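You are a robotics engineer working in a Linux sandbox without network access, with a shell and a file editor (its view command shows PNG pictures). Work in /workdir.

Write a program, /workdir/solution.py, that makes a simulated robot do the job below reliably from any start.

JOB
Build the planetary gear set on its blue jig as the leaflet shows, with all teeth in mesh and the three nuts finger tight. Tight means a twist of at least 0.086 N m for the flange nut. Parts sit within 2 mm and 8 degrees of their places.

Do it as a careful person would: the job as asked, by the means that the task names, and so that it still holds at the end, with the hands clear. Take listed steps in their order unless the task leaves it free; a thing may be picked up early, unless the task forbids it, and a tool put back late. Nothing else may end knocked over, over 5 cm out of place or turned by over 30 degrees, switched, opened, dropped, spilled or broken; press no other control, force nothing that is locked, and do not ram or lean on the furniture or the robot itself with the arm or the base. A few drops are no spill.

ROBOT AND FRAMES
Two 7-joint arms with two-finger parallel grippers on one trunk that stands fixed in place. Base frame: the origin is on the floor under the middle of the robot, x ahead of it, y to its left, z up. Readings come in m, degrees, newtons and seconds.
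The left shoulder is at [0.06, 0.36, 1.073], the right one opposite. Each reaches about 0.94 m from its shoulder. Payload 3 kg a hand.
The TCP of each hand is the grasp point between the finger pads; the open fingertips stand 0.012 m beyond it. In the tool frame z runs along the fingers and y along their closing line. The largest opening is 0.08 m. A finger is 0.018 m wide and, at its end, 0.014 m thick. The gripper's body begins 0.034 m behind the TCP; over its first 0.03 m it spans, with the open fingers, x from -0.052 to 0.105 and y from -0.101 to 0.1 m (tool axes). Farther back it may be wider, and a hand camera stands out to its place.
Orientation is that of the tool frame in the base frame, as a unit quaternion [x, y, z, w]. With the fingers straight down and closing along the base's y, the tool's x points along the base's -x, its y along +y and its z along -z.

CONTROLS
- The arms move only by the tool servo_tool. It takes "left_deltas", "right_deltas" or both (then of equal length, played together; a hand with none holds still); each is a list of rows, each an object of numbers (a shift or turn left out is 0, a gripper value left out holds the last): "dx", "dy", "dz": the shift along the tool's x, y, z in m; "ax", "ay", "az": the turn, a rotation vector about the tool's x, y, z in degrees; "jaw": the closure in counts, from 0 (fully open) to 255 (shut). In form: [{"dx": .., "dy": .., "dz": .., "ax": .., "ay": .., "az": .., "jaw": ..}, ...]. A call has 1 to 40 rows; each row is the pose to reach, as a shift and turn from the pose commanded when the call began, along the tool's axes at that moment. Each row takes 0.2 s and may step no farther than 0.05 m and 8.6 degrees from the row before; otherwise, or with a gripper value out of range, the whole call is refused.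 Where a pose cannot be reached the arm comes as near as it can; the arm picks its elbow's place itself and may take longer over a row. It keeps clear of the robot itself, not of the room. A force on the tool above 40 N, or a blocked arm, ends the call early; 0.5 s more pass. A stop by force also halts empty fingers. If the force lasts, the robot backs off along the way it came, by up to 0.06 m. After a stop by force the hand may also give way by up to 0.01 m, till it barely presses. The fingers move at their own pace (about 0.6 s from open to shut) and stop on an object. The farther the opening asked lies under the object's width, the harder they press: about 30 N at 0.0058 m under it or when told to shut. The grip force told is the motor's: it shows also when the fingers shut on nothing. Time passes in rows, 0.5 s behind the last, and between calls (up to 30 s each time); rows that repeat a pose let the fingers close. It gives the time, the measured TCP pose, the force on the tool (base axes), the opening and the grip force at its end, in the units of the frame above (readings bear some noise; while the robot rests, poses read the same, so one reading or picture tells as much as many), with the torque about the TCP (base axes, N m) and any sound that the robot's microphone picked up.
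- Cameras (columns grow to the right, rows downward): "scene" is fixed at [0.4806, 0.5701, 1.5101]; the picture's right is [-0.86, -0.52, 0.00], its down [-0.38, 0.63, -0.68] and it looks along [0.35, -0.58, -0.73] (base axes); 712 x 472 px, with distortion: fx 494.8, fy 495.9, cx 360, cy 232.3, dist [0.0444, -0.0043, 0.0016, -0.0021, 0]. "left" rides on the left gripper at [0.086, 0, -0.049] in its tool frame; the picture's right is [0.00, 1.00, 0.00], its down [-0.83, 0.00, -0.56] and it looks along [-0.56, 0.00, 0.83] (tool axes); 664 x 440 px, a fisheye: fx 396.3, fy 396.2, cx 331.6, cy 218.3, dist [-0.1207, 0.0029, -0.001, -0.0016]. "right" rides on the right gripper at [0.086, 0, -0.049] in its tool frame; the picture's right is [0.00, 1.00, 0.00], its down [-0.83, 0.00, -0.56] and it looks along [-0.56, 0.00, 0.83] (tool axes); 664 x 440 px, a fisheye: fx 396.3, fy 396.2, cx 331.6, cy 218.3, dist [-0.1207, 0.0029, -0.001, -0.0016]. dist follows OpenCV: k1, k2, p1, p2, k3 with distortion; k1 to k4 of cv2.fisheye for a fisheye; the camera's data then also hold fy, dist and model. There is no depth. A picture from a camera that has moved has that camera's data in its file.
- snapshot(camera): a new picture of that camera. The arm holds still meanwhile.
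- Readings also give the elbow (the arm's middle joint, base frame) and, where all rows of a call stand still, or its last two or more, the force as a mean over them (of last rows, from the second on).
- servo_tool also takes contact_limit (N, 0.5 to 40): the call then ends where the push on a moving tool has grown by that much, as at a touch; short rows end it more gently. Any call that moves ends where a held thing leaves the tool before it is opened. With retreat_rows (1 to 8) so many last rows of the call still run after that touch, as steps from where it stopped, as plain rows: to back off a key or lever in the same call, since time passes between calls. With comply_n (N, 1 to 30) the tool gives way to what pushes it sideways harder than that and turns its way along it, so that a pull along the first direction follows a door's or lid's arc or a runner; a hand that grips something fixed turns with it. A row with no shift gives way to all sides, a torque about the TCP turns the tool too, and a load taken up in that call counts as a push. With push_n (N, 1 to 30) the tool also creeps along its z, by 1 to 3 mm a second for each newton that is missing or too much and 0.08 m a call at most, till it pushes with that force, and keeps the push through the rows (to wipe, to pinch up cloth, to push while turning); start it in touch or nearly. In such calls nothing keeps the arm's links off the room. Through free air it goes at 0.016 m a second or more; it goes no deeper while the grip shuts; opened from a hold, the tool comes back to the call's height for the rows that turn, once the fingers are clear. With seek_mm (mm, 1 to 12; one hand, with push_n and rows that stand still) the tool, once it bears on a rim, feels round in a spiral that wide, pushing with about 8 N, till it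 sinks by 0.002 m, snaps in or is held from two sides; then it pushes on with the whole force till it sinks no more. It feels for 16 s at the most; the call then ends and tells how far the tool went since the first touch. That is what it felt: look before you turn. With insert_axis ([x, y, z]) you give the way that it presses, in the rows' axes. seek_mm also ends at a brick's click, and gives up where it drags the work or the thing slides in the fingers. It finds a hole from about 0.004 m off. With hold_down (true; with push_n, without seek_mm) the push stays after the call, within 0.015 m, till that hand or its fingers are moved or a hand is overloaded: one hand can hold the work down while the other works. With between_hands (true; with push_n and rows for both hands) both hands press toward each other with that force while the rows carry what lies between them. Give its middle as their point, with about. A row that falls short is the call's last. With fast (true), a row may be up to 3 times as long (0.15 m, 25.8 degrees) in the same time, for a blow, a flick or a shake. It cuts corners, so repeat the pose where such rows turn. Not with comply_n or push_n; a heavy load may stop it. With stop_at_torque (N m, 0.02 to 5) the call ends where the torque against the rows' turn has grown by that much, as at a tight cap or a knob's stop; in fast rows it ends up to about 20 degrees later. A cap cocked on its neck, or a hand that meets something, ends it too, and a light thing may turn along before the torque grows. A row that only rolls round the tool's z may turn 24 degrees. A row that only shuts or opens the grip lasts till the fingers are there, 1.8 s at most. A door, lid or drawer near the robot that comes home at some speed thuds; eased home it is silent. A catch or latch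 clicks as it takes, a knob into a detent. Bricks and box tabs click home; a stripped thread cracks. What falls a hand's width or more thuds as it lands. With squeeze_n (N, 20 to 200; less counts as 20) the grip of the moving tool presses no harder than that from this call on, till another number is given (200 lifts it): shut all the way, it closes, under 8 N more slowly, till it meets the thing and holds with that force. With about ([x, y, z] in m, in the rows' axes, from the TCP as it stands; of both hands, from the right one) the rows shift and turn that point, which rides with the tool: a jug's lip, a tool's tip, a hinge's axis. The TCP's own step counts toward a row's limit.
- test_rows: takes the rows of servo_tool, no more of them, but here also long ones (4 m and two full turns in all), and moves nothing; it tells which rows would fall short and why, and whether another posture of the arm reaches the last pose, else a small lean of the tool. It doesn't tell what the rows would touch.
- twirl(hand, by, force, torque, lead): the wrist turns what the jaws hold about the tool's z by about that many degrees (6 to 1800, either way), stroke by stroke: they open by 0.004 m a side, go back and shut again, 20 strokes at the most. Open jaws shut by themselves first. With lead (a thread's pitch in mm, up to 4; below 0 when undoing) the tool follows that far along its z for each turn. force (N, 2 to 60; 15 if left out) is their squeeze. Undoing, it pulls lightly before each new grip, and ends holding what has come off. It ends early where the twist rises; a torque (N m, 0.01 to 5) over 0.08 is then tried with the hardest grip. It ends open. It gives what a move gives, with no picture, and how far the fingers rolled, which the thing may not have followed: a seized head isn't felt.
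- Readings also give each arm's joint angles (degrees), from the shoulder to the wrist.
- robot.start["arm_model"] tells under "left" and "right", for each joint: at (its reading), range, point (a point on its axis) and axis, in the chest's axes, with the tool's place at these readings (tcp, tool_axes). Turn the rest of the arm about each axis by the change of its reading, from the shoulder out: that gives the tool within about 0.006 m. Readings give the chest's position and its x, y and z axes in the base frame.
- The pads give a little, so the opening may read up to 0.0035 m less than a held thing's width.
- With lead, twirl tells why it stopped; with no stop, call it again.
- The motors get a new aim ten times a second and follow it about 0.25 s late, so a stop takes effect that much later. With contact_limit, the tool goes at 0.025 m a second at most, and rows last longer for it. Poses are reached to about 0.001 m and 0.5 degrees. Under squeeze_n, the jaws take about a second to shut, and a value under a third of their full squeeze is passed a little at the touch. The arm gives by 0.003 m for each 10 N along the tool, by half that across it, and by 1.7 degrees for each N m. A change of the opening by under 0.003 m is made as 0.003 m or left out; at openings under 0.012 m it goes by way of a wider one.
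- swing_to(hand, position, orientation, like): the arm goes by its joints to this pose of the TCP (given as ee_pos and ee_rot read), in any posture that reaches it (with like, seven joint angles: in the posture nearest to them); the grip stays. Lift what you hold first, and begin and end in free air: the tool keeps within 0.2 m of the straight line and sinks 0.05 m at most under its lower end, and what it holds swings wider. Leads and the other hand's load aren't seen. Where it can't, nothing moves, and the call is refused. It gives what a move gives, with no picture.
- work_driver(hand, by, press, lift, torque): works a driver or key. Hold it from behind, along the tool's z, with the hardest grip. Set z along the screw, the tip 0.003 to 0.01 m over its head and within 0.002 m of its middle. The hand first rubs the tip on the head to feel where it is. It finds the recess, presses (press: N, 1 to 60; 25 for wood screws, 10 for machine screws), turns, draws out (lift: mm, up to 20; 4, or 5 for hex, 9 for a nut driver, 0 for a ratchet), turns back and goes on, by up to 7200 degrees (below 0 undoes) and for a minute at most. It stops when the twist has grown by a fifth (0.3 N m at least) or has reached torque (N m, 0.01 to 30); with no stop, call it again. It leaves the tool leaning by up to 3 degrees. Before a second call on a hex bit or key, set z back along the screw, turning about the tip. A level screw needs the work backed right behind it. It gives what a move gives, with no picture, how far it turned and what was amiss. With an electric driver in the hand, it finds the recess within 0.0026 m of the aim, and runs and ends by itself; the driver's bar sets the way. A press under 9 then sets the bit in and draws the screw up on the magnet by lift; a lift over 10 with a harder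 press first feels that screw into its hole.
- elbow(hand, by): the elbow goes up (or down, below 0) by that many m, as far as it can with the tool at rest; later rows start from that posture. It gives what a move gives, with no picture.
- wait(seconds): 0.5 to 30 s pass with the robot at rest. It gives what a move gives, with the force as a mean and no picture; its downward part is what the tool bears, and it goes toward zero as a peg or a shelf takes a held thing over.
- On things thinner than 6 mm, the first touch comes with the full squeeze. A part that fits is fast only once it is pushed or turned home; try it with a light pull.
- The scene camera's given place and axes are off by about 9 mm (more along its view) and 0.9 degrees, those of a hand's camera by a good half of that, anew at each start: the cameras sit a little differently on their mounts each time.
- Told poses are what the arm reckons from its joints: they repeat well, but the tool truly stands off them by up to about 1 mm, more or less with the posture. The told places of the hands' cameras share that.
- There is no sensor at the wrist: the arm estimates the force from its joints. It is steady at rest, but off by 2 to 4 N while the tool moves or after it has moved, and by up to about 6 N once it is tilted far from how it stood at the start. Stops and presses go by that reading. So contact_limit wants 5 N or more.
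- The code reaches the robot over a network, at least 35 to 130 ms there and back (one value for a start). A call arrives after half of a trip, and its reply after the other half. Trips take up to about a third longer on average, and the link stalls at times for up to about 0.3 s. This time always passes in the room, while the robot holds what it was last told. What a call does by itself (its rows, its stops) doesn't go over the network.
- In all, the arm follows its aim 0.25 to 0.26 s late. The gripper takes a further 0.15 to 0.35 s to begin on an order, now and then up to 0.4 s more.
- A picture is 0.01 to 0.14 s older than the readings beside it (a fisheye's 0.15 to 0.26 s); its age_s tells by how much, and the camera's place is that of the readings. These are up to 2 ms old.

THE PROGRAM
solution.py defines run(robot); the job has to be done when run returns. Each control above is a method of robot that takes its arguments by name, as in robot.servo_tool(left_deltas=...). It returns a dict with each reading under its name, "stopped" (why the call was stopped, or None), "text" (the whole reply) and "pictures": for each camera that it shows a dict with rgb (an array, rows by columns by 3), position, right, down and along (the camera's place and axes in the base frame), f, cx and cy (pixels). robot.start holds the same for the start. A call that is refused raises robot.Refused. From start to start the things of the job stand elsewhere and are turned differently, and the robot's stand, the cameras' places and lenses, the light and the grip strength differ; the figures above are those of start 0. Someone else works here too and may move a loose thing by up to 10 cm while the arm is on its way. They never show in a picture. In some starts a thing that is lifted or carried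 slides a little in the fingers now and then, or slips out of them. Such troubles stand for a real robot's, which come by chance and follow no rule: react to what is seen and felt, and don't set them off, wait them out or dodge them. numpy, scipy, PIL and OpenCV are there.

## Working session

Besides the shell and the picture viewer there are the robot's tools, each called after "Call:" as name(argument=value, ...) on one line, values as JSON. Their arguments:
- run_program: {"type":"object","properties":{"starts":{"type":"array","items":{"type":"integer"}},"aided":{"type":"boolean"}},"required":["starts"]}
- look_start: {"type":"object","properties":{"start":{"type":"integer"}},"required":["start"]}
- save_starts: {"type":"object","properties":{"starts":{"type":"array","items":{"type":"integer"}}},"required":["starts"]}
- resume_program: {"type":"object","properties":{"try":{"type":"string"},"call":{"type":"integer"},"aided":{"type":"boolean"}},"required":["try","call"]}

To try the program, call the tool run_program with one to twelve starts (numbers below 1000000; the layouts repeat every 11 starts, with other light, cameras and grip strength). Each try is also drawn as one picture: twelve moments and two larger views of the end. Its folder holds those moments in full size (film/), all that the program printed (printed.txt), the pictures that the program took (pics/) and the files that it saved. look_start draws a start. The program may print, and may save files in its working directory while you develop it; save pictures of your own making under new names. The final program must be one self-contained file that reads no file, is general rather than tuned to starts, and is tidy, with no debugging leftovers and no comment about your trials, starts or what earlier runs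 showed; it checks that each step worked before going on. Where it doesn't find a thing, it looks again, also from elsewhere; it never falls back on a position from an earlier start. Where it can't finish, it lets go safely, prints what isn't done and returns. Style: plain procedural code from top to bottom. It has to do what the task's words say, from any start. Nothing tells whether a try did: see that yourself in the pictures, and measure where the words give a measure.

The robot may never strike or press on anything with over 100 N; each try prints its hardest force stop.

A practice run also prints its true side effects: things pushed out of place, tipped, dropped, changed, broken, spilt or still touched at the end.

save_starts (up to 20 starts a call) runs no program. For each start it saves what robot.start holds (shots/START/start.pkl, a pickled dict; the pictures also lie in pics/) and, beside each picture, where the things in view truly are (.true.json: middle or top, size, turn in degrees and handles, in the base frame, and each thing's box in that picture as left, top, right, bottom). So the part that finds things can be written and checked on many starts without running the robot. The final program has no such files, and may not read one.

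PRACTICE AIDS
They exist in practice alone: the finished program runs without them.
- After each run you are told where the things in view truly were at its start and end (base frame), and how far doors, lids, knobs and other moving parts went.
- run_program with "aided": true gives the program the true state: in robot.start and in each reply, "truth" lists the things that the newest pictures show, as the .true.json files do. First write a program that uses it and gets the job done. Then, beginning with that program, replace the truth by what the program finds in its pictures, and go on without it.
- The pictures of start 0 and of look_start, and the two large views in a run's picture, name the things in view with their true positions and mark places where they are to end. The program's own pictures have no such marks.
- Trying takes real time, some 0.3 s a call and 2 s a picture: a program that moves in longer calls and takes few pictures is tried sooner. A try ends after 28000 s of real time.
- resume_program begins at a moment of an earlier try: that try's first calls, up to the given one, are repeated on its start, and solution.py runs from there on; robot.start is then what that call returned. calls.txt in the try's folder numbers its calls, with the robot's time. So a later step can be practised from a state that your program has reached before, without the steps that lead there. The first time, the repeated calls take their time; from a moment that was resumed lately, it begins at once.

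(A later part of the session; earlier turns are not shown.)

```bash
cd /workdir; cat src/60_find.py src/65_survey.py src/70_plan.py
```

```text
# ---------------------------------------------------------------- finding the parts

def map_table(views):
    """Lay the views over a grid on the table: its colour, its edges and its corners."""
    grid = level_grid(world.jig @ frame([0, 0, TABLE]), 0.32, 0.56, MAP_CELL)
    tops, total, layer = grid + UP * 18 * MM, 1e-9, 0
    for view in views:
        field, eye = edge_field(view), camera(view)[:3, 3]
        corners = cv2.GaussianBlur(norm(field), (0, 0), 5) - norm(cv2.GaussianBlur(field, (0, 0), 5))
        low, high = project(view, grid), project(view, tops)
        area = cv2.erode(open_area(view), np.ones((15, 15)))
        weight = sample(area, low) * sample(area, high) * ~behind_jig(grid, eye) * unit(eye - grid)[..., 2] ** 10
        cues = np.dstack([corners, view.strength, warmth(view.colour) > 0.18]).astype(np.float32)
        layer = layer + weight[..., None] * np.dstack([sample(view.colour, low), sample(cues, high)])
        total = total + weight[..., None]
    red, green, blue, corners, outlines, bronze = np.moveaxis(layer / total, -1, 0)
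    greenish = (green > red) & (2 * green - red - blue > 0.075 * (red + green + blue))
    patches, _ = ndimage.label(ndimage.binary_opening(greenish, iterations=2))
    bare = (patches > 0) & (np.bincount(patches.ravel())[patches] > 4000)
    hull = cv2.convexHull(np.argwhere(bare)[:, ::-1].astype(np.int32))
    inside = cv2.fillConvexPoly(np.zeros(bare.shape, np.uint8), hull, 1) > 0
    return SimpleNamespace(grid=grid, local=transform(inverse(world.jig), grid), bare=bare, inside=inside,
                           corners=corners, outlines=outlines, bronze=bronze)


def find_furnishing(table):
    """Mark the boards on the map, and the leaflet that leans away behind the jig."""
    ahead, across = table.local[..., 0], table.local[..., 1]
    covered = ndimage.grey_opening(table.inside & ~table.bare, size=(45, 45))
    foot = ahead[covered & (ahead > 0.11) & (abs(across) < 0.05)].min(initial=0.32)
    row = covered & (abs(ahead - foot - 0.015) < MAP_CELL)
    patches, _ = ndimage.label(row)
    width = across[row & (patches == patches[abs(across) < MAP_CELL].max())]
    table.leaflet = (foot, width.min(initial=0), width.max(initial=0))
    table.inside &= (ahead < foot) | (across < table.leaflet[1]) | (across > table.leaflet[2])
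    table.boards = covered & table.inside


def best_views(views, kind, point, count=3):
    """The views that show a place best: whole, from near by and from above."""
    rim = point + circle(RADIUS[kind], count=12)

    def merit(view):
        eye = camera(view)[:3, 3]
        seen = sample(open_area(view), project(view, rim)[None])[0] * ~behind_jig(rim, eye)
        return seen.mean() ** 2 * unit(eye - point)[2] ** 2 / norm(eye - point)

    merits = np.array([merit(view) for view in views])
    return [views[index] for index in np.argsort(-merits)[:count] if merits[index] >= 0.3 * merits.max()]


def middle_of(kind, pose):
    return transform(pose, UP * HEIGHT[kind] / 2)


def phases(kind):
    return np.arange(0, PERIOD[kind], np.degrees(2.7 * MM / RADIUS[kind]))


def standing_poses(kind, spot):
    """A part upright on the table, on a board or on a peg."""
    return [frame(spot + UP * height * MM, spin(angle)) for height in (0, 9, 18) for angle in phases(kind)]


def lying_pose(kind, spot, angle):
    """A part on its side, with its axis along a heading."""
    return frame(spot + UP * RADIUS[kind], spin(angle) @ turn([0, 90, 0])) @ frame(-UP * HEIGHT[kind] / 2)


def lying_poses(kind, spot):
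    return [lying_pose(kind, spot + UP * height * MM, angle) for height in (0, 9) for angle in range(0, 180, 15)]


def propped_poses(kind, pose, floor):
    """A part with one side up on a board or on another part."""
    pivot, poses = min(HEIGHT[kind], 18 * MM), []
    for lift in (5.6 * MM, 10 * MM):
        top, angle = np.r_[pose[:2, 3], floor + lift + pivot], np.degrees(np.arcsin(lift / RADIUS[kind]))
        poses += [frame(top, turn(axis) @ pose[:3, :3]) @ frame(-UP * pivot) for axis in circle(angle, count=8)]
    return poses


def steadied(kind, pose):
    """The pose made upright where it leans by no more than the pictures can tell."""
    if np.radians(lean(pose)) * RADIUS[kind] > 1.2 * MM:
        return pose
    return frame(middle_of(kind, pose) - UP * HEIGHT[kind] / 2, spin(heading(pose[:3, 0])))


def likeness(kind, pose, views):
    """About 1 where the pictures show this part at this pose."""
    usual = {"washer": 1.1, "bearing": 0.72, "planet": 0.65, "sun": 0.55, "ring": 0.65, "plate": 0.9, "nut": 0.55}
    return agreement(kind, pose, views)[0] / usual[kind]


def bore_doubt(kind, pose, views):
    """Above 0 where a standing bearing or nut lacks the dark bore that tells the two apart."""
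    if kind not in ("bearing", "nut") or lean(pose) > 45:
        return 0
    bore = 6.2 if kind == "bearing" else 4
    rims = transform(pose, [circle((bore + side) * MM, HEIGHT[kind]) for side in (-1.1, 1.1)])
    inner, outer = np.hstack([sample(view.colour, project(view, rims)).sum(-1) for view in views])
    return 2 * max(0, 0.2 - np.mean((outer - inner) / (outer + inner + 1)))


def match(kind, spot, views):
    """The likeness and pose of the best match for a part near a spot on the table."""
    views = best_views(views, kind, spot + UP * 15 * MM)
    found = search(kind, standing_poses(kind, spot), views, offset_grid(12 * MM, 1.2 * MM), keep=3)
    if kind == "bearing":
        found += search(kind, lying_poses(kind, spot), views, offset_grid(12 * MM, 1.2 * MM))
    if RADIUS[kind] > 15 * MM:
        propped = [other for _, pose in found for other in propped_poses(kind, pose, spot[2])]
        found += search(kind, propped, views, offset_grid(6 * MM, 1.2 * MM), keep=2)
    poses = [fit(kind, pose, views, [3, 3, 3, 3, 3, 10], spans=(5, 3, 2, 2))[1] for _, pose in found]
    scores = [likeness(kind, pose, views) - bore_doubt(kind, pose, views) for pose in poses]
    return max(scores), poses[np.argmax(scores)]


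def footprint(kind, pose, table):
    """The cells of the map that a part covers."""
    outline = cKDTree(transform(pose, edges(kind)[:, :3])[:, :2])
    near = outline.query(table.grid[..., :2], distance_upper_bound=0.01)[0] < 6 * MM
    return near if kind == "ring" else ndimage.binary_fill_holes(near)


def find_parts(kinds, views, table):
    """The loose parts of these kinds; the plainest go first and claim their room."""
    small = table.outlines + 3 * table.corners
    cues = {"ring": (table.corners, 58, 68), "sun": (table.corners, 18, 29), "planet": (table.corners, 10, 19),
            "washer": (table.bronze, 9, 19), "plate": (table.outlines, 10, 19),
            "bearing": (small, 0, 10), "nut": (small, 0, 9)}
    bolts = norm(abs(table.local[..., :2]) - 0.069) < 9 * MM
    free = table.inside & (norm(table.local[..., :2]) > 0.076) & ~bolts
    parts = []
    for kind in [kind for kind in cues if kind in kinds]:
        cue, inner, outer = cues[kind]
        promise = ring_mean(cue * free, inner * MM, outer * MM, MAP_CELL)
        promise -= 0.4 * ring_mean(cue * free, RADIUS[kind] + 5 * MM, RADIUS[kind] + 13 * MM, MAP_CELL)
        matches = []
        while len(matches) < 25 and sum(score > 0.85 for score, _ in matches) < kinds.count(kind):
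            spot = table.grid.reshape(-1, 3)[promise.argmax()]
            score, pose = match(kind, spot, views)
            distance = norm((table.grid - middle_of(kind, pose))[..., :2])
            fresh = all(other < score - 0.1 or norm(where[:2, 3] - pose[:2, 3]) > 12 * MM for other, where in matches)
            matches.append((score * fresh * free.flat[distance.argmin()], pose))
            promise[norm(table.grid - spot) < 16 * MM] = -1
        for score, pose in sorted(matches, key=lambda entry: -entry[0]):
            cells = footprint(kind, pose, table)
            if score > 0.55 and kinds.count(kind) > sum(part.kind == kind for part in parts) and free[cells].mean() > 0.4:
                parts.append(SimpleNamespace(kind=kind, pose=steadied(kind, pose), score=score))
                free &= ~cells
    return parts



def find_on_jig(kind, views):
    """A part that lies askew on the jig, as a list of one or none."""
    spots = offset_grid(48 * MM, 24 * MM)
    spots = transform(world.jig, spots[norm(spots) < 0.085 - RADIUS[kind]])
    taken = [part.pose[:3, 3] for part in world.built if part.kind == kind]
    matches = [match(kind, spot + UP * 6 * MM * (kind == "nut"), views) for spot in spots]
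    matches = [(score, pose) for score, pose in matches
               if score > 0.6 and all(norm((place - pose[:3, 3])[:2]) > 12 * MM for place in taken)]
    return [SimpleNamespace(kind=kind, pose=steadied(kind, pose), score=score)
            for score, pose in sorted(matches, key=lambda entry: -entry[0])[:1]]

# ---------------------------------------------------------------- looking round

def look_from(hand, pose, gap=FULL_GAP):
    travel(hand, pose, gap)
    return look(hand)


def circle_jig(hand):
    """Pictures of the jig from several sides."""
    middle = world.jig[:3, 3]
    stations = ((0, 0.16), (-70, 0.11), (0, 0.11), (70, 0.11), (-150 * SIDE[hand], 0.11))
    return [look_from(hand, viewpoint(hand, middle, height, roll)) for roll, height in stations]


def find_jig():
    """Find the jig, touch its post for the height, and set both hand cameras right on it."""
    views = [make_view(name, picture) for name, picture in world.robot.start["pictures"].items()]
    world.jig = frame(spot_jig(views, (0.65, 0), 0.6, np.arange(0.6, 0.95, 0.01), 5 * MM)[1])
    hand = nearer_hand(world.jig[:3, 3])
    views = circle_jig(hand)
    _, middle = spot_jig(views, world.jig[:3, 3], 0.16, world.jig[2, 3] + np.arange(-0.03, 0.03, 2 * MM), 2 * MM)
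    world.jig = frame(middle, spin(wrap(pin_heading(views, middle), 120)))
    calibrate(views, 5 * MM)

    over_post = transform(world.jig, UP * (POST_TOP + FINGERTIP + 18 * MM))
    travel(hand, frame(over_post, pointing_down(outward(hand, over_post))), gap=0)
    if not feel(hand, -UP * 36 * MM, step=2 * MM):
        raise Setback("the jig's post is not where the pictures show it")
    servo(hand, [tool(hand)] * 3, push_n=7, hold_down=True)
    world.jig[2, 3] = tool(hand)[2, 3] - FINGERTIP - POST_TOP
    calibrate(views + circle_jig(other_hand(hand)), 0.1 * MM)
    world.calibrated = True


def survey():
    """Look over the whole table for the parts that are not built in yet, each time from other sides."""
    views = []
    roll = (0, 25, -25)[world.surveys % 3]
    world.surveys += 1
    for hand in sorted(HANDS, key=lambda hand: norm(tool(hand)[:3, 3] - world.jig[:3, 3])):
        for row, across in enumerate((0.07, 0.22, 0.37)):
            for ahead in (-0.15, 0, 0.14)[::(-1) ** row]:
                target = transform(world.jig, [ahead, across * SIDE[hand], TABLE])
                views.append(look_from(hand, viewpoint(hand, target, 0.16, roll, slant=28)))
    world.table = map_table(views)
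    find_furnishing(world.table)
    world.loose = find_parts(ORDER[len(world.built):], views, world.table)
    world.stale = False


# ---------------------------------------------------------------- choosing a grip

# How each part is gripped: its width there, the heights to pinch it at, and the steps round its axis
# between grips that are alike, with the turns that give different ones.
WIDTH = {"washer": 38 * MM, "bearing": 18 * MM, "planet": 37.5 * MM, "sun": 21 * MM,
         "ring": 10.5 * MM, "plate": 34 * MM, "nut": 13 * MM}
PINCH_HEIGHTS = {"washer": [1], "bearing": [9.5, 14.5], "planet": [9.5, 14.5], "sun": [42],
                 "ring": [6, 10.5], "plate": [12.5], "nut": [8.2]}
GRIP_STEP = {"washer": 15, "bearing": 15, "planet": 24, "sun": 15, "ring": 360 / 27, "plate": 120, "nut": 60}
GRIP_TURNS = {"planet": [6, 18], "ring": [360 / 108], "plate": range(0, 120, 15)}
RELEASE_HEIGHTS = {"washer": [7, 11], "bearing": [0, 6], "planet": [0, 6], "ring": [15, 16.5]}
COST_LIMIT = 6.5
TILTS = (0, 8, 15, 22, 30, 38, 45, 52, -8, -15, -22, -30, -38, -45)


@lru_cache(None)
def shell(kind):
    """Points on the sides of a part."""
    return np.vstack([along_outline(line, height, 3)[:, :3]
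                      for outline, holes, bottom, top in layers(kind) for line in [outline] + holes
                      for height in np.linspace(bottom, top, int((top - bottom) / 7) + 2)])


def leaflet_points():
    foot, right, left = world.table.leaflet
    length, across = (axis.ravel() for axis in np.meshgrid(np.arange(0, 0.31, 0.008), np.linspace(right, left, 45)))
    slope = np.radians(24)
    return transform(world.jig, np.c_[foot + length * np.sin(slope), across, TABLE + length * np.cos(slope)])


def fixture_points():
    """Points on the jig, the boards and the leaflet."""
    square = level_grid(np.eye(4), 0.08, 0.08, 5 * MM).reshape(-1, 3)
    jig = [square + UP * (TABLE + 10 * MM), square[norm(square) < 0.07] - UP * 2 * MM, circle(8 * MM, POST_TOP, 12)]
    jig += [circle(0.072, height * MM, 120) for height in (0, -10, -20)]
    jig += [circle(8 * MM, TABLE + 18 * MM, 12, (x, y)) for x in (-0.069, 0.069) for y in (-0.069, 0.069)]
    jig += [circle((6 if height < 20 else 4) * MM, height * MM, 10, pin)
            for pin in circle(PIN_CIRCLE, count=3) for height in (10, 19, 28, 37)]
    boards = world.table.grid[::2, ::2][ndimage.binary_dilation(world.table.boards)[::2, ::2]]
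    return np.vstack([transform(world.jig, np.vstack(jig)), boards + UP * BOARD_THICKNESS, leaflet_points()])


def obstacles(moving):
    """Points on everything but the part that is being moved."""
    parts = [transform(part.pose, shell(part.kind)) for part in world.loose + world.built if part is not moving]
    return np.vstack([fixture_points()] + world.bumps + parts)


def clearance(pose, gap, points):
    """The room between the hand and the table or these points; its body is given more than the fingers."""
    boxes = hand_boxes(gap)
    middles, halves = boxes.mean(1), (boxes[:, 1] - boxes[:, 0]) / 2
    local = transform(inverse(pose), points)
    local = local[(abs(local[:, :2]) < 0.125).all(1)]
    room = (abs(local[:, None] - middles) - halves).max(-1).min(0, initial=1)
    headroom = transform(pose, middles)[:, 2] - halves @ abs(pose[2, :3]) - world.jig[2, 3] - TABLE
    return min(room[:6].min(), np.minimum(room, headroom)[6:].min() - 3 * MM)


def above(points, pose, kind):
    """The points near a part at this pose that stand higher than what it rests on."""
    floor = transform(pose, shell(kind))[:, 2].min()
    return points[(points[:, 2] > floor + 2.5 * MM) & (norm(points - pose[:3, 3]) < 0.3)]


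def easiest(hand, poses, gap, points, limit=np.inf):
    """The cost and the index of the tool pose with the most room and the least strain."""
    poses = np.array(poses)
    spare = np.minimum(spare_reach(hand, poses), spare_reach(hand, raised(poses, 0.12)))
    strain = 1.5 * np.exp(-np.maximum(spare, 0) / 0.008) + (wrist_roll(hand, poses)[0] / 170) ** 4
    strain[spare < 2 * MM] = np.inf
    best = (np.inf, 0)
    for index in np.argsort(strain):
        if strain[index] >= min(best[0], limit):
            break
        room = clearance(poses[index], gap, points)
        if room > 0.5 * MM:
            best = min(best, (strain[index] + 5 * np.exp(-room / (2.5 * MM)) + distrust(poses[index]), index))
    return best


def distrust(pose):
    """The cost of a tool pose for being like ones that have failed."""
    return sum(6 * np.exp(-(norm(turn_vector(failed[:3, :3].T @ pose[:3, :3])) / 25) ** 2)
               for failed in world.failed if norm(failed[:2, 3] - pose[:2, 3]) < 0.03)


def stance(part):
    """An upright frame under a part to lay grips out in; a lying part runs along its x."""
    if lean(part.pose) < 50:
        return part.pose
    return frame(middle_of(part.kind, part.pose) - UP * RADIUS[part.kind], spin(heading(part.pose[:3, 2])))


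def lies_flat(part):
    """Whether this is the washer, off its peg, so that only the very fingertips can get at it."""
    return part.kind == "washer" and part.pose[2, 3] < world.jig[2, 3] + TABLE + 13 * MM


def pinching(part, angle, tilt, height, ahead=0.0):
    """The tool pose that pinches a part near the lowest corner of the pads."""
    wall = 63.5 if part.kind == "ring" else 0
    corner = 4.8 * np.cos(np.radians(tilt)) + (9 - 4 * abs(tilt) / 45) * np.sin(np.radians(abs(tilt)))
    if lies_flat(part):
        height, ahead = corner, -5 * np.sign(tilt)
    elif part.kind != "washer":
        height = max(height, corner + 1.2)
    pads = frame(np.array([ahead, wall, height]) * MM, pointing_down(0, tilt))
    return stance(part) @ frame(rotation=spin(angle)) @ pads @ frame(np.array([4 * tilt / 45, 0, -7.5]) * MM)


def right_way_up(kind, pose, upward):
    """The pose of a part, turned end over end if both ends are alike and its z points the other way."""
    if kind in REVERSIBLE and pose[:3, 2] @ upward < 0:
        return pose @ frame(UP * HEIGHT[kind], turn([180, 0, 0]))
    return pose


def grip_styles(part):
    """Ways to hold a part, the best first, each as its cost and the tool poses that hold it alike."""
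    kind, styles = part.kind, []
    for tilt in TILTS:
        if lean(part.pose) >= 50:
            poses = [pinching(part, angle, tilt, RADIUS[kind] / MM, 3 * np.sign(tilt)) for angle in (0, 180)]
            styles.append((6 - abs(tilt) / 15, poses))
            continue
        for rank, height in enumerate(PINCH_HEIGHTS[kind]):
            for first in GRIP_TURNS.get(kind, [0]):
                poses = [pinching(part, first + angle, tilt, height) for angle in np.arange(0, 359, GRIP_STEP[kind])]
                styles.append((((tilt - 5) / 25) ** 2 + 1.5 * rank, poses))
    return sorted(styles, key=lambda style: style[0])


def make_plan(cost, part, hand, pose, aside=0.0):
    """A pick. With `aside` the jaws come down wide and off-centre, and sweep the part to their middle."""
    held = right_way_up(part.kind, part.pose, -pose[:3, 2])
    return SimpleNamespace(cost=cost, part=part, hand=hand, grip=inverse(held) @ pose,
                           approach=inverse(stance(part)) @ pose @ frame([0, aside, 0]),
                           gap=WIDTH[part.kind] + 8 * MM + 2 * abs(aside))


def plan_release(kind, hand, grip, goals, points, limit=np.inf):
    """The cost of the best goal for a held part, that goal, and how far over it the part is let go."""
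    best = (np.inf, None, 0)
    for rank, height in enumerate(RELEASE_HEIGHTS.get(kind, [0])):
        poses = [raised(goal, height * MM) @ grip for goal in goals]
        cost, index = easiest(hand, poses, WIDTH[kind] + 6 * MM, points, min(limit, best[0]) - rank)
        best = min(best, (cost + rank, goals[index], height * MM), key=lambda entry: entry[0])
    return best


def plan_carry(parts, goals):
    """The best pick from which one of these parts can go straight to one of its goals, or None."""
    best = None
    for part in parts:
        kind, points = part.kind, obstacles(part)
        near_part, near_goal = above(points, part.pose, kind), above(points, goals[0], kind)
        for cost, poses in grip_styles(part):
            for hand in HANDS:
                limit = (best.cost if best else COST_LIMIT) - cost
                taking, index = easiest(hand, poses, WIDTH[kind] + 8 * MM, near_part, limit)
                if taking < limit:
                    plan = make_plan(cost + taking, part, hand, poses[index])
                    plan.cost += plan_release(kind, hand, plan.grip, goals, near_goal, limit - taking)[0]
                    best = plan if plan.cost < limit + cost else best
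    return best


def plan_fetch(part):
    """The roomiest pick of a part that is hemmed in or far away, wherever it may go from there."""
    kind, hand, lying = part.kind, nearer_hand(part.pose[:3, 3]), lean(part.pose) >= 50
    points = above(obstacles(part), part.pose, kind)
    heights = [RADIUS[kind] / MM] if lying else PINCH_HEIGHTS[kind]
    sweep = 26 if kind == "bearing" else 0.1

    def plan_for(values):
        angle, tilt, height, ahead, aside = values
        angle -= wrap(angle, 180) * 0.9 * lying + wrap(angle, 60) * (kind == "nut" and not lying)
        return make_plan(0, part, hand, pinching(part, angle, tilt, height, ahead), aside * MM)

    def cost(values):
        plan = plan_for(values)
        pose = stance(part) @ plan.approach
        room = min(clearance(pose, plan.gap, points), spare_reach(hand, pose)) / MM
        oddness = np.sum(np.square((values[1:] - [0, heights[0], 0, 0]) / [40, 7, 6, 35]))
        return (5 * np.exp(-room / 2.5) if room > 0 else 5 - 2 * room) + oddness + distrust(pose)

    bounds = [(0, 360), (-45, 55), (heights[0], heights[-1] + 1.5), (-4, 4), (-sweep, sweep)]
    found = differential_evolution(cost, bounds, maxiter=50, popsize=16, seed=0, polish=False)
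    plan = plan_for(found.x)
    plan.cost = found.fun
    return plan
```

```bash
cd /workdir; cat src/80_steps.py src/90_main.py; cat dev/build.sh dev/hook.py dev/watch.py dev/notight.py
```

```text
# ---------------------------------------------------------------- picking and setting down

def refresh(part, views, half_size):
    """Find a part again in close pictures; it must still be about where it was."""
    kind, known = part.kind, part.pose
    tilt = 2 if lean(known) > 0.1 else 0.01
    pose = search(kind, [known], views, offset_grid(half_size, 0.6 * MM))[0][1]
    pose = fit(kind, pose, views, [3, 3, 0.7, tilt, tilt, 10 if PERIOD[kind] > 1 or lean(known) > 50 else 0.01],
               prior=known, axes=inverse(known) @ stance(part))[1]
    if likeness(kind, pose, views[-1:]) < 0.45:
        raise Setback(f"the {kind} is no longer where it was")
    part.pose = pose


def pick(plan):
    """Look at a part closely, grip it and lift it clear."""
    part, hand, kind = plan.part, plan.hand, plan.part.kind
    target = stance(part) @ plan.approach
    lookout = shifted(target, -0.09 * target[:3, 2])
    views = [look_from(hand, raised(lookout, travel_height() - lookout[2, 3]), plan.gap)]
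    refresh(part, views, 9 * MM)
    move(hand, raised(stance(part) @ plan.approach, 75 * MM))
    lower(hand, raised(stance(part) @ plan.approach, 30 * MM), step=5 * MM)
    pause(hand)
    refresh(part, views + [look(hand)], 2 * MM)

    target = stance(part) @ plan.approach
    settle(hand, raised(target, 24 * MM))
    lower(hand, raised(target, -3 * MM * lies_flat(part)))
    world.failed.append(target)
    if tool(hand)[2, 3] - target[2, 3] > 3 * MM:
        raise Setback(f"something is in the way at the {kind}")
    set_gap(hand, 0)
    if abs(finger_gap(hand) - WIDTH[kind]) > 3.5 * MM:
        set_gap(hand, plan.gap)
        raise Setback(f"the fingers did not close on the {kind}")
    world.failed.pop()
    grip = nudged(plan.grip, difference(target, tool(hand)) * [1, 0, 1, 0, 1, 0])
    world.held = SimpleNamespace(part=part, hand=hand, grip=grip, gap=finger_gap(hand), origin=tool(hand))
    rise(hand)


def check_grip():
    """See whether the held part has slid or sagged in the fingers, and go by its new place if so."""
    held = world.held
    kind, view = held.part.kind, look(held.hand)
    view.blockers = []
    expected = view.tool @ inverse(held.grip)
    if kind == "ring":
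        side = np.sign(inverse(held.grip)[1, 3])
        turns = [(side * sag, pitch, yaw) for sag in (1, 3, 6, 9, 12) for pitch in (-2, 0, 2) for yaw in range(-4, 5)]
        spread = [1, 0.5, 1, 5, 2, 3]
    else:
        turns = [(0, pitch, 0) for pitch in (0, -5, 5, -10, 10)]
        spread = [2, 0.3, 2, 1, 4, 2]
    poses = [nudged(view.tool, (0, 0, 0) + angles) @ inverse(held.grip) for angles in turns]
    offsets = offset_grid(6 * MM, 0.6 * MM)[:, [0, 2, 1]] @ view.tool[:3, :3].T
    fits = [fit(kind, pose, [view], spread, expected, held.grip) for _, pose in search(kind, poses, [view], offsets, 3)]
    pose = max(fits, key=lambda entry: entry[0])[1]
    if kind == "ring" and likeness(kind, pose, [view]) > 0.5:
        held.grip = inverse(pose) @ view.tool
    return likeness(kind, pose, [view]), inverse(pose) @ view.tool


def let_go():
    """Open the fingers a little and draw them up off the part."""
    held, world.held = world.held, None
    set_gap(held.hand, WIDTH[held.part.kind] + 6 * MM)
    move(held.hand, raised(tool(held.hand), 45 * MM), step=7 * MM, rest=2)


def free_spots(part):
    """Roomy places on the bare table or a board, within easy reach of both arms."""
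    table = world.table
    taken = abs(table.local[..., :2]).max(-1) < 0.09
    for other in world.loose:
        if other is not part:
            taken |= norm((table.grid - other.pose[:3, 3])[..., :2]) < RADIUS[other.kind] + 10 * MM
    room = ndimage.distance_transform_edt(~taken) * MAP_CELL - RADIUS[part.kind]
    stretch = np.max([norm((table.grid - SHOULDER[hand])[..., :2]) for hand in HANDS], axis=0)
    spots = []
    for surface, height in ((table.bare, 0), (table.boards & (table.outlines < 0.6), BOARD_THICKNESS)):
        level = ndimage.distance_transform_edt(np.pad(surface & table.inside, 1))[1:-1, 1:-1] * MAP_CELL
        merit = np.minimum(room, 0.06) - 0.4 * np.maximum(stretch - 0.66, 0)
        merit[(level < RADIUS[part.kind] + 15 * MM) | (room < 5 * MM)] = -np.inf
        for _ in range(3):
            if np.isfinite(merit.max()):
                spot = table.grid.reshape(-1, 3)[merit.argmax()]
                spots.append((merit.max(), spot + UP * height))
                merit[norm(table.grid - spot) < 0.08] = -np.inf
    return [spot for _, spot in sorted(spots, key=lambda entry: -entry[0])]


def set_down():
    """Put the held part on a free place, upright if the grip allows, or else back where it was."""
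    part, hand, grip = world.held.part, world.held.hand, world.held.grip
    kind, points, spots = part.kind, obstacles(part), free_spots(part)
    choices = [[frame(spot, spin(angle)) for angle in range(0, 360, 15)] for spot in spots]
    choices += [[lying_pose(kind, spot, outward(hand, spot) + angle) for angle in (0, 180)] for spot in spots]
    for goals in choices:
        cost, index = easiest(hand, goals @ grip, WIDTH[kind] + 6 * MM, above(points, goals[0], kind), COST_LIMIT)
        if cost < COST_LIMIT:
            target = goals[index] @ grip
            break
    else:
        target = world.held.origin
    travel(hand, raised(target, 50 * MM))
    lower(hand, raised(target, -1.5 * MM), limit=6)
    part.pose = target @ inverse(grip)
    let_go()


# ---------------------------------------------------------------- building

# Heights of a part's underside on the jig, in mm: clear of all that it goes over, where it meets
# its close fit, and where it comes to rest (a nut: on the start of its thread).
LEVELS = {"washer": (30, 13, -2), "bearing": (45, 19, 0), "planet": (45, 18, 0), "sun": (45, 18, 0),
          "ring": (66, 18, 0), "plate": (66, 37, 19), "nut": (48, 37, 33)}
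PITCH = 1.25 * MM
NUT_TRAVEL = 8.5 * MM
NUT_GRIP = 15 * MM
NUT_OPENING = 21 * MM


def seat_for(kind):
    """Where the next part of a kind belongs; gears are turned so that their teeth will mesh."""
    count = sum(part.kind == kind for part in world.built)
    angle = mesh_angle() if kind == "ring" else 120 * count
    place = [PIN_CIRCLE * (ORDER.count(kind) == 3), 0, LEVELS[kind][2] * MM]
    return world.jig @ frame(rotation=spin(angle)) @ frame(place)


def fit_on_seat(kind, seat, view):
    """The likeness and pose of a part on its seat, however it is turned there."""
    poses = [seat @ frame(rotation=spin(angle)) for angle in np.arange(0, PERIOD[kind], np.degrees(MM / RADIUS[kind]))]
    pose = search(kind, poses, [view], offset_grid(1.2 * MM, 0.6 * MM))[0][1]
    pose = fit(kind, pose, [view], [1, 1, 1, 0.01, 0.01, 5])[1]
    return likeness(kind, pose, [view]), pose


def mesh_angle():
    """Look how the planets stand, and give the turn at which the ring's teeth meet their gaps."""
    hand = nearer_hand(world.jig[:3, 3])
    view = look_from(hand, viewpoint(hand, world.jig[:3, 3], 0.11))
    poses = [fit_on_seat("planet", part.pose, view)[1] for part in world.built if part.kind == "planet"]
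    shares = heading((inverse(world.jig) @ poses)[:, :3, 0]) / PERIOD["planet"]
    return PERIOD["ring"] * (0.5 + np.angle(np.exp(2j * np.pi * shares).sum()) / (2 * np.pi))


def sink(hand, height):
    """Go straight down till the tool is at a height or touches; tell how much is missing."""
    lower(hand, raised(tool(hand), height - MM - tool(hand)[2, 3]), step=2 * MM)
    return tool(hand)[2, 3] - height


def insert(goal, release_height):
    """Lower the held part onto its seat; where it bears on a rim, feel round for the way in."""
    held = world.held
    hand, kind = held.hand, held.part.kind
    clear, close, rest = np.array(LEVELS[kind]) * MM
    travel(hand, raised(goal, clear - rest + 10 * MM) @ held.grip)
    check_grip()
    target = goal @ held.grip
    settle(hand, raised(target, clear - rest), tolerance=0.6 * MM)
    if not lower(hand, raised(target, close - rest + 3 * MM)):
        settle(hand, raised(target, close - rest + 3 * MM))
    for width in (3, 4, 6):
        if sink(hand, target[2, 3] + release_height) < 2 * MM or kind == "ring":
            return
        servo(hand, [tool(hand)] * 2, push_n=8, seek_mm=width, insert_axis=(-tool(hand)[2, :3]).tolist())
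        if tool(hand)[2, 3] - target[2, 3] - release_height < 2 * MM:
            return
    if tool(hand)[2, 3] - target[2, 3] > (close - rest) * 0.75:
        raise Setback(f"the {kind} does not go in")


def confirm(kind, seat, hand):
    """The pose of a part on its seat, from a picture or, if that leaves doubt, from others."""
    for roll in (None, 0, 70):
        view = look(hand) if roll is None else look_from(hand, viewpoint(hand, seat[:3, 3], 0.1, roll))
        score, pose = fit_on_seat(kind, seat, view)
        if score > 0.45:
            return frame(seat[:3, 3], pose[:3, :3])
    raise Setback(f"the {kind} is not on its seat")


def build_in(kind):
    """Bring a part of this kind to its seat or, if no grip allows that, to a better place."""
    parts = [part for part in world.loose if part.kind == kind]
    if not parts:
        raise Setback(f"no {kind} is in sight")
    seat = seat_for(kind)
    goals = [seat @ frame(rotation=spin(angle)) for angle in np.arange(0, 359, 15 if kind == "nut" else GRIP_STEP[kind])]
    plan = plan_carry(parts, goals) or min(map(plan_fetch, parts), key=lambda plan: plan.cost)
    pick(plan)
    cost, goal, height = plan_release(kind, plan.hand, plan.grip, goals, above(obstacles(plan.part), seat, kind))
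    if cost > COST_LIMIT:
        return set_down()
    insert(goal, height)
    let_go()
    world.built.append(SimpleNamespace(kind=kind, pose=confirm(kind, seat, plan.hand), sunk=0.0))
    world.loose = [part for part in world.loose if part is not plan.part]


def over_stud(hand, point):
    """The tool pose at a point, leaning no more than the arm's reach demands."""
    yaw = outward(hand, point)
    poses = np.array([frame(point, pointing_down(yaw, -tilt)) for tilt in np.arange(0, 20, 0.5)])
    return poses[np.argmax(spare_reach(hand, poses) > 0)]


def resists_full_grip(hand):
    """Roll on with the jaws shut: a tight nut stays put, and its corners pry them apart.

    That takes the grip force times half the nut's width, well over the twist asked for.
    """
    set_gap(hand, 0)
    gaps = [finger_gap(hand)]
    while len(gaps) < 10 and gaps[-1] - min(gaps) < 1.1 * MM:
        servo(hand, [nudged(tool(hand), [0, 0, 0, 0, 0, angle]) for angle in (5, 10)])
        gaps.append(finger_gap(hand))
    set_gap(hand, NUT_OPENING)
    return gaps[-1] - min(gaps) >= 1.1 * MM


def tighten(nut):
    """Run a nut down its stud until it is finger tight."""
    hand = nearer_hand(nut.pose[:3, 3])
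    start = over_stud(hand, nut.pose[:3, 3] + UP * NUT_GRIP)
    hover, seat = raised(start, 14 * MM), raised(nut.pose, -NUT_TRAVEL)
    travel(hand, raised(start, 30 * MM), NUT_OPENING)
    for _ in range(5):
        move(hand, hover, step=7 * MM, rest=2)
        settle(hand, hover)
        lower(hand, raised(start, -min(nut.sunk, NUT_TRAVEL)))
        reply = call("twirl", hand=hand, by=800, lead=PITCH / MM, torque=0.12)
        nut.sunk += reply["fingers rolled"] / 360 * PITCH
        tight = (reply["stopped"] or nut.sunk > 0.8 * NUT_TRAVEL) and resists_full_grip(hand)
        move(hand, raised(tool(hand), hover[2, 3] - tool(hand)[2, 3]), step=7 * MM)
        if tight:
            move(hand, raised(tool(hand), 25 * MM), step=10 * MM, rest=2)
            nut.pose = confirm("nut", seat, hand)
            return world.tight.append(nut)
    raise Setback("a nut does not come tight")


# ---------------------------------------------------------------- the job

def steps_left():
    return ([f"put on the {kind}" for kind in ORDER[len(world.built):]]
            + ["tighten a nut"] * (ORDER.count("nut") - len(world.tight)))


def next_step():
    if not world.calibrated:
        find_jig()
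    elif world.held:
        set_down()
    elif len(world.built) == len(ORDER):
        tighten(world.built[ORDER.index("nut") + len(world.tight)])
    elif world.stale:
        survey()
    else:
        build_in(ORDER[len(world.built)])


def attempt(step, *arguments):
    """Take a step; after a setback, what was known of the loose parts no longer counts."""
    try:
        step(*arguments)
    except Setback as setback:
        print(f"Setback: {setback}.")
        world.stale = True


def withdraw(hand, pose):
    rise(hand)
    cross(hand, pose)


def run(robot):
    vars(world).update(robot=robot, readings=dict(robot.start), calibrated=False, stale=True, surveys=0,
                       mount={name: np.eye(4) for name in HANDS + ("scene",)},
                       held=None, built=[], tight=[], failed=[], bumps=[])
    home = {hand: tool(hand) for hand in HANDS}
    tries = 0
    while steps_left() and tries < 16:
        before = steps_left()
        attempt(next_step)
        tries = tries + 1 if steps_left() == before else 0

    for step in (set_down, let_go):
        if world.held:
            attempt(step)
    for hand in HANDS:
        attempt(park, hand)
    for hand in HANDS:
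        attempt(withdraw, hand, home[hand])
    print("Not done: " + ", ".join(steps_left()) + "." if steps_left() else "The gear set is built and its nuts are tight.")
cd /workdir; cat src/*.py dev/hook.py dev/watch.py $@ > solution.py; python3 -c "import ast;ast.parse(open('solution.py').read())"


# ---- development hooks
import pickle as _pk, time as _tm, os as _os, traceback as _tb
_dev = SimpleNamespace(f=None, t0=_tm.time(), views=[], calls=0, verbose=False)
np.set_printoptions(suppress=True, precision=1, linewidth=200)
def log(*a):
    if _dev.f is None: _dev.f = open('log.txt', 'w', buffering=1)
    print('%d|%.0f' % (_dev.calls, world.readings.get('clock', 0)), *['%.2f' % x if isinstance(x, (float, np.floating)) else x for x in a], file=_dev.f)
_look = look
def look(name):
    v = _look(name); v.index = len(_dev.views); v.truth = world.readings.get('truth')
    h = getattr(world, 'held', None)
    _dev.views.append(dict(name=name, tool=v.tool, gap=v.gap, truth=v.truth, mount=dict(world.mount), jig=getattr(world, 'jig', None), clock=world.readings.get('clock'), call=_dev.calls,
        held=h and (h.part.kind, h.grip.copy()), built=[(p.kind, p.pose) for p in getattr(world, 'built', [])]))
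    _pk.dump(_dev.views, open('views.pkl', 'wb'))
    return v
_call = call
def call(control, **a):
    _dev.calls += 1
    r = _call(control, **a)
    if control != 'snapshot':
        h = a.get('hand') or ('left' if 'left_deltas' in a else 'right')
        with open('trace.txt', 'a') as f:
            print(_dev.calls, '%.1f' % r.get('clock', 0), control[:5], h[0], len(a.get(h + '_deltas', [])), {k: v for k, v in a.items() if 'deltas' not in k and k not in ('hand', 'insert_axis', 'about')} or '', tool(h)[:3, 3] * 1000, 'F', np.array(world.readings[h + '_ft_force']), 'M %.2f' % world.readings[h + '_moment'][2], 'gap %.1f' % (finger_gap(h) * 1000), (r.get('stopped') or '')[:110], *[(k, v) for k, v in r.items() if 'touch' in k or 'rolled' in k], file=f)
    return r
def checkpoint(name):
    d = {k: v for k, v in vars(world).items() if k != 'robot'}
    _pk.dump((_dev.calls, d), open(f'cp_{name}.pkl', 'wb')); log('CP', name)
def restore(robot, path):
    _dev.calls, d = _pk.load(open(path, 'rb')); vars(world).update(d); world.robot = robot; world.readings.update(robot.start)
_KIND = {'bronze thrust washer': 'washer', 'needle bearing': 'bearing', 'planet gear': 'planet', 'sun gear': 'sun', 'ring gear': 'ring', 'three-armed plate': 'plate', 'flange nut': 'nut'}
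def truth_near(kind, point):
    ts = [t for t in world.readings.get('truth') or [] if _KIND.get(t['name']) == kind]
    if not ts: return ''
    t = min(ts, key=lambda t: norm(np.array(t['centre']) - point))
    return 'true%s y%s t%s' % ((np.array(t['centre']) - point) * 1000, t['yaw'], t['tilt'])
def dpose(a, b):
    d = inverse(a) @ b
    return np.r_[d[:3, 3] * 1000, turn_vector(d[:3, :3])]
def gtilt(g): return round(np.degrees(np.arctan2(g[2, 0], -g[2, 2])))
# ---- logging wrappers round the real program
def _wrap(name, before=None, after=None):
    f = globals()[name]
    def g(*a, **k):
        s = before(*a, **k) if before else None
        r = f(*a, **k)
        if after: after(r, s, *a, **k)
        return r
    globals()[name] = g
def _held_truth():
    h = world.held
    return truth_near(h.part.kind, middle_of(h.part.kind, tool(h.hand) @ inverse(h.grip))) if h else ''
def print(*a, file=None, **k):
    import builtins
    builtins.print(*a, file=file, **k)
    if file is None: log('!!', *a)
_dev.step = 0
def _cp():
    _dev.step += 1
    d = {k: v for k, v in vars(world).items() if k != 'robot'}
    _pk.dump((_dev.calls, d), open(f'cp_{_dev.calls}.pkl', 'wb'))
_wrap('next_step', _cp)
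_wrap('find_jig', None, lambda r, s: log('jig', world.jig[:3, 3] * 1000, heading(world.jig[:3, 0])))
_wrap('survey', None, lambda r, s, *a: log('survey', len(world.loose), 'of', 13 - len(world.built), 'min %.2f' % min([p.score for p in world.loose] + [9])))
_wrap('pick', lambda plan: (log('PICK', plan.part.kind, plan.hand, 'tilt', gtilt(plan.grip), 'cost', plan.cost, 'gap %.0f' % (plan.gap * 1000), 'at', plan.part.pose[:3, 3] * 1000, 'lean %.0f' % lean(plan.part.pose)), plan.part.pose)[1],
      lambda r, s, plan: log('  got', (plan.part.pose - s)[:3, 3] * 1000, 'gap', finger_gap(plan.hand) * 1000, 'N', world.readings[plan.hand + '_grasp_force']))
_wrap('check_grip', lambda: world.held.grip, lambda r, s: log('  inhand', *([r[0], dpose(r[1], s)] if r else []), 'used', dpose(world.held.grip, s), _held_truth()))
_wrap('insert', None, lambda r, s, goal, h: log('  in', (tool(world.held.hand) - raised(goal, h) @ world.held.grip)[:3, 3] * 1000, 'up %.0f' % (h * 1000)))
_wrap('fit_on_seat', None, lambda r, s, kind, seat, view: log('  seat', kind, r[0], dpose(seat, r[1])[[0, 1, 2, 5]], truth_near(kind, middle_of(kind, seat))))
_wrap('set_down', lambda: world.held.part, lambda r, s: log('  SETDOWN', s.pose[:3, 3] * 1000, 'lean %.0f' % lean(s.pose)))
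_wrap('tighten', lambda n: log('TIGHTEN'), None)
def _after_call(r, s, control, **a):
    if control == 'twirl': log('  twirl', (tool(a['hand'])[:3, 3] - world.jig[:3, 3]) * 1000, 'lean %.1f' % (180 - lean(tool(a['hand']))), r.get('fingers rolled'), r.get('strokes'), r['stopped'], r.get('sound') or '')
    elif 'seek_mm' in a: log('  seek', (r['stopped'] or '')[30:75])
_wrap('call', None, _after_call)
_run = run
def run(robot):
    try:
        if robot.start.get('clock', 0) > 1:
            _first = [True]; _ns = next_step
            def _resumed():
                if _first.pop() if _first else False: restore(robot, open('/workdir/tmp/resume.txt').read().strip())
                _ns()
            globals()['next_step'] = _resumed
        _run(robot); log('END built', len(world.built), 'tight', len(world.tight), 'real %.0f' % (_tm.time() - _dev.t0))
    except Exception: log(_tb.format_exc())
def tighten(nut): world.tight.append(nut)
```

```bash
cd /workdir; cat dev/data.py tmp/sv.py dev/sum.py dev/lg.sh; grep -n "" runs/020_start25/trace.txt | sed -n '205,222p' | cut -c1-170
```

```text
import sys,glob,json,pickle,os,time
exec(''.join(open(f).read() for f in sorted(glob.glob('/workdir/src/*.py'))))
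world.held=None
np.set_printoptions(suppress=True, precision=1, linewidth=200)
def load_run(d,idx=None):
    meta=pickle.load(open(d+'/views.pkl','rb'))
    fs=sorted([f for f in glob.glob(d+'/pics/*.png') if not os.path.basename(f).startswith('000_')],key=lambda f:int(os.path.basename(f).split('_')[0]))
    world.mount={n:np.eye(4) for n in HANDS+('scene',)}; out=[]
    for i,(m,f) in enumerate(zip(meta,fs)):
        if idx is not None and i not in idx: continue
        p={k:(np.array(v) if isinstance(v,list) else v) for k,v in json.load(open(f[:-3]+'json')).items()}
        p['rgb']=cv2.imread(f)[...,::-1].copy(); n=m['name']
        if n in HANDS: world.readings={n+'_ee_pos':m['tool'][:3,3],n+'_ee_rot':Rotation.from_matrix(m['tool'][:3,:3]).as_quat(),n+'_finger_gap':m['gap']}
        world.built=[SimpleNamespace(kind=k,pose=q) for k,q in m.get('built',[])]; v=make_view(n,p); v.truth=m['truth']; v.meta=m; v.index=i; out.append(v)
    return out
KIND={'bronze thrust washer':'washer','needle bearing':'bearing','planet gear':'planet','sun gear':'sun','ring gear':'ring','three-armed plate':'plate','flange nut':'nut'}
def truths(views):
    out=[]
    for v in views:
        for t in v.truth or []:
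            if t['name'] in KIND and not any(o['name']==t['name'] and norm(np.subtract(o['centre'],t['centre']))<.005 for o in out): out.append(t)
    return out
def save(name,ims,cols):
    ims=[np.clip(i,0,255).astype(np.uint8) for i in ims]; ims=[np.dstack([i]*3) if i.ndim==2 else i for i in ims]
    while len(ims)%cols: ims.append(ims[0]*0)
    cv2.imwrite(name,np.vstack([np.hstack(ims[i:i+cols]) for i in range(0,len(ims),cols)])[...,::-1])
def plane(v,o,a,b,half,n=400,grid=5,gam=.7):
    g=np.linspace(-half,half,n)/1000; P=np.array(o)+g[None,:,None]*np.array(a)-g[:,None,None]*np.array(b)
    im=cv2.remap(v.lens['rgb'],project(v,P).astype(np.float32),None,cv2.INTER_CUBIC); im=(255*(im/255.)**gam).astype(np.uint8)
    for u in np.arange(-(half//grid)*grid,half+.1,grid):
        for w in np.arange(-(half//grid)*grid,half+.1,grid):
            cv2.circle(im,(int(round((u+half)/2/half*(n-1))),int(round((w+half)/2/half*(n-1)))),1,(255,0,0) if u==0 or w==0 else (0,255,255),-1)
    return im
def top(v,o,half,**k): return plane(v,o,[1,0,0],[0,1,0],half,**k)
def side(v,o,half,**k): return plane(v,o,unit(np.cross(np.array(o)-camera(v)[:3,3],UP)),UP,half,**k)
def overlay(kind,pose,v,n=300,gam=.7):
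    allpx=project(v,transform(pose,edges(kind)[:,:3])); c=(allpx.max(0)+allpx.min(0))/2; h=np.ptp(allpx,axis=0).max()*.62+6; k=n/2/h
    im=cv2.warpAffine(v.lens['rgb'],np.array([[k,0,n/2-k*c[0]],[0,k,n/2-k*c[1]]]),(n,n),flags=cv2.INTER_CUBIC); im=(255*(im/255.)**gam).astype(np.uint8)
    L=visible_edges(kind,pose,v)
    for x,y in np.round((project(v,transform(pose,L[:,:3]))-c)*k+n/2).astype(int):
        if 0<=x<n-1 and 0<=y<n-1: im[y:y+2,x:x+2]=(255,0,0)
    return im
def survey_run(s):
    d=f'runs/007_start{s}'; V=load_run(d); world.jig,world.mount=pickle.load(open(d+'/cal.pkl','rb')); return V
HEIGHT_T={'washer':2,'bearing':18,'planet':18,'sun':58,'ring':18,'plate':17,'nut':11}
def true_pose(t):
    k=KIND[t['name']]; c=np.array(t['centre'],float)
    if t['tilt']>80:
        R=turn([0,90,0]); return k,frame(c-R[:,2]*.009,R)
    R=spin(t['yaw']+(90 if k=='plate' else 0))
    return k,frame(c-UP*HEIGHT_T[k]/2000-(R[:,0]*.011 if k=='plate' else 0),R)

def views_at(d,test):
    meta=pickle.load(open(d+'/views.pkl','rb')); V=load_run(d,[i for i,m in enumerate(meta) if test(m)])
    if V: world.mount,world.jig=V[-1].meta['mount'],V[-1].meta['jig']
    return V
def dpose(a, b):
    d = inverse(a) @ b
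    return np.r_[d[:3, 3] * 1000, turn_vector(d[:3, :3])]
def draw(v,items,box,k=2.0,gam=.7):
    x0,y0,x1,y1=box; im=cv2.resize(v.lens['rgb'][y0:y1,x0:x1],None,fx=k,fy=k,interpolation=cv2.INTER_CUBIC); im=(255*(im/255.)**gam).astype(np.uint8)
    for (kind,pose),c in zip(items,[(255,0,0),(0,255,0),(255,255,0),(0,255,255)]*4):
        for x,y in np.round((project(v,transform(pose,visible_edges(kind,pose,v)[:,:3]))-[x0,y0]+.5)*k-1).astype(int):
            if x>=0 and y>=0: im[y:y+2,x:x+2]=c
    return im
exec(open('dev/data.py').read())
def first_survey(d):
    meta=pickle.load(open(d+'/views.pkl','rb')); V=load_run(d,range(10,28)); world.mount,world.jig=V[-1].meta['mount'],V[-1].meta['jig']; return V
if __name__=='__main__':
  for d in sys.argv[1:]:
    V=first_survey(d); t0=time.time(); T=map_table(V); find_furnishing(T); P=find_parts(ORDER,V,T); print(d[-2:],'%.0fs'%(time.time()-t0),end=' '); ims=[]
    for t in truths(V):
        k=KIND[t['name']]; c=np.array(t['centre']); ps=[p for p in P if p.kind==k and norm(middle_of(k,p.pose)-c)<(.015 if k=='plate' else .005)]
        if ps: print(k[:3],'%.2f'%ps[0].score,end=' '); continue
        sc,p=match(k,np.r_[c[:2],.74],V); print('MISS',k,c*1000,'%.2f'%sc,(middle_of(k,p)-c)*1000,end=' '); ims+=[overlay(k,p,v,n=250) for v in best_views(V,k,c)]
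    print()
    if ims: save('tmp/m.png',ims,6)
import sys,re,glob,numpy as np
for d in sys.argv[1:]:
    print('==',d[5:],'layout',int(d.split('start')[1])%11); pick=''; seeks=0
    for l in open(d+'/log.txt'):
        l=re.sub(' +',' ',l.strip()); w=l.split(' ')
        if len(w)<2: continue
        nums=lambda t:[float(x) for x in t.split()]
        tr=re.search(r'true\[(.*?)\] y\S+ t(\S+)',l)
        if w[1]=='PICK':
            pick=w[2]
            if float(w[7])>4 or (w[2]=='bearing' and w[9]!='26'): print(l)
        elif w[1]=='inhand':
            if tr and (pick!='plate' and np.abs(nums(tr[1])).max()>(3.2 if pick=='ring' else 2.3) or float(tr[2])>3): print(pick,re.sub(r'used \[[-0. ]*\]','',l))
            elif not re.search(r'used \[[-0. ]*\]',l): print(pick,l)
        elif w[1]=='seat':
            if float(w[3])<.5: print(l)
        elif w[1]=='in':
            if np.abs(nums(re.search(r'\[(.*?)\]',l)[1])).max()>2: print(pick,l)
        elif w[1]=='seek':
            seeks+=1
            if 'sank and bears' not in l: print(pick,l)
        elif w[1]=='survey':
            if w[2]!=w[4] or float(w[6])<.65: print(l)
        elif w[1]=='END': print(l,'seeks',seeks)
        elif w[1] not in ('got','jig','TIGHTEN','twirl') and 'is built' not in l: print(l[:170])
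sed -E 's/stopped in row ([0-9]+) \((left|right) hand\): the force on the tool changed by as much as was asked; the commanded pose now lies on the row.s line, as far along as the tool got/TOUCH\1/' ${1:-$(ls -d /workdir/runs/* | tail -1)}/log.txt | cut -c1-${W:-400}
205:260 436.2 servo r 9  [738.1 -23.  840.4] F [-0.5 -1.  -0.9] M -0.03 gap 44.1 
206:262 437.4 servo r 2  [738.  -22.6 890.2] F [ 0.  -1.8 -0.7] M 0.10 gap 44.1 
207:263 439.1 servo r 5  [ 742.8 -142.4  889.1] F [ 0.4 -1.8 -0.6] M 0.07 gap 28.9 
208:265 440.1 servo r 1  [ 739.8 -155.   872.9] F [ 0.6 -1.3 -0.8] M 0.06 gap 28.9 
209:266 442.8 servo r 10 {'contact_limit': 8} [ 740.5 -155.7  827.2] F [ 0.  -0.7 -0.6] M 0.22 gap 28.9 
210:267 443.6 servo r 1  [ 740.4 -155.7  827.2] F [-0.1 -0.6 -0.8] M 0.23 gap 28.9 
211:269 444.8 servo r 2  [ 740.1 -155.7  823.1] F [-0.7 -1.8  0.2] M 0.17 gap 28.9 
212:270 445.8 servo r 2  [ 739.7 -155.7  821.8] F [ 0.1 -2.1  0.4] M 0.17 gap 28.9 
213:271 446.8 servo r 2  [ 739.8 -155.7  821.7] F [ 0.1 -1.6 -0.1] M 0.14 gap 28.9 
214:272 447.8 servo r 2  [ 740.2 -155.5  821.1] F [ 0.  -1.5 -0.2] M 0.10 gap 28.9 
215:273 450.4 servo r 10 {'contact_limit': 8} [ 740.7 -154.7  797.5] F [ 0.2  0.  -1.1] M 0.11 gap 28.9 
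216:274 451.8 servo r 2  [ 740.4 -154.6  797.5] F [-1.1  0.3 -1.1] M 0.07 gap 20.9 
217:275 453.2 servo r 4  [ 740.6 -154.8  818.3] F [ 0.8 -1.1 -5. ] M -0.19 gap 20.9 
218:276 454.4 servo r 3  [ 739.6 -155.1  888.4] F [ 0.5 -1.8 -5.5] M 0.12 gap 20.9 
219:277 457.6 servo r 13  [758.5  15.  889.8] F [ 0.7 -1.5 -4.1] M 0.20 gap 20.9 
220:278 458.8 servo r 3  [758.8  15.3 885.6] F [-0.3 -1.6 -5. ] M 0.14 gap 20.9 
221:280 460.6 servo r 5 {'contact_limit': 8} [759.1  15.2 874.1] F [ 0.6 -0.6 -4. ] M 0.14 gap 20.9 
222:281 463.2 servo r 10 {'contact_limit': 8} [758.2  15.  850.4] F [ 0.9 -1.6 -3.6] M 0.09 gap 20.9 
```

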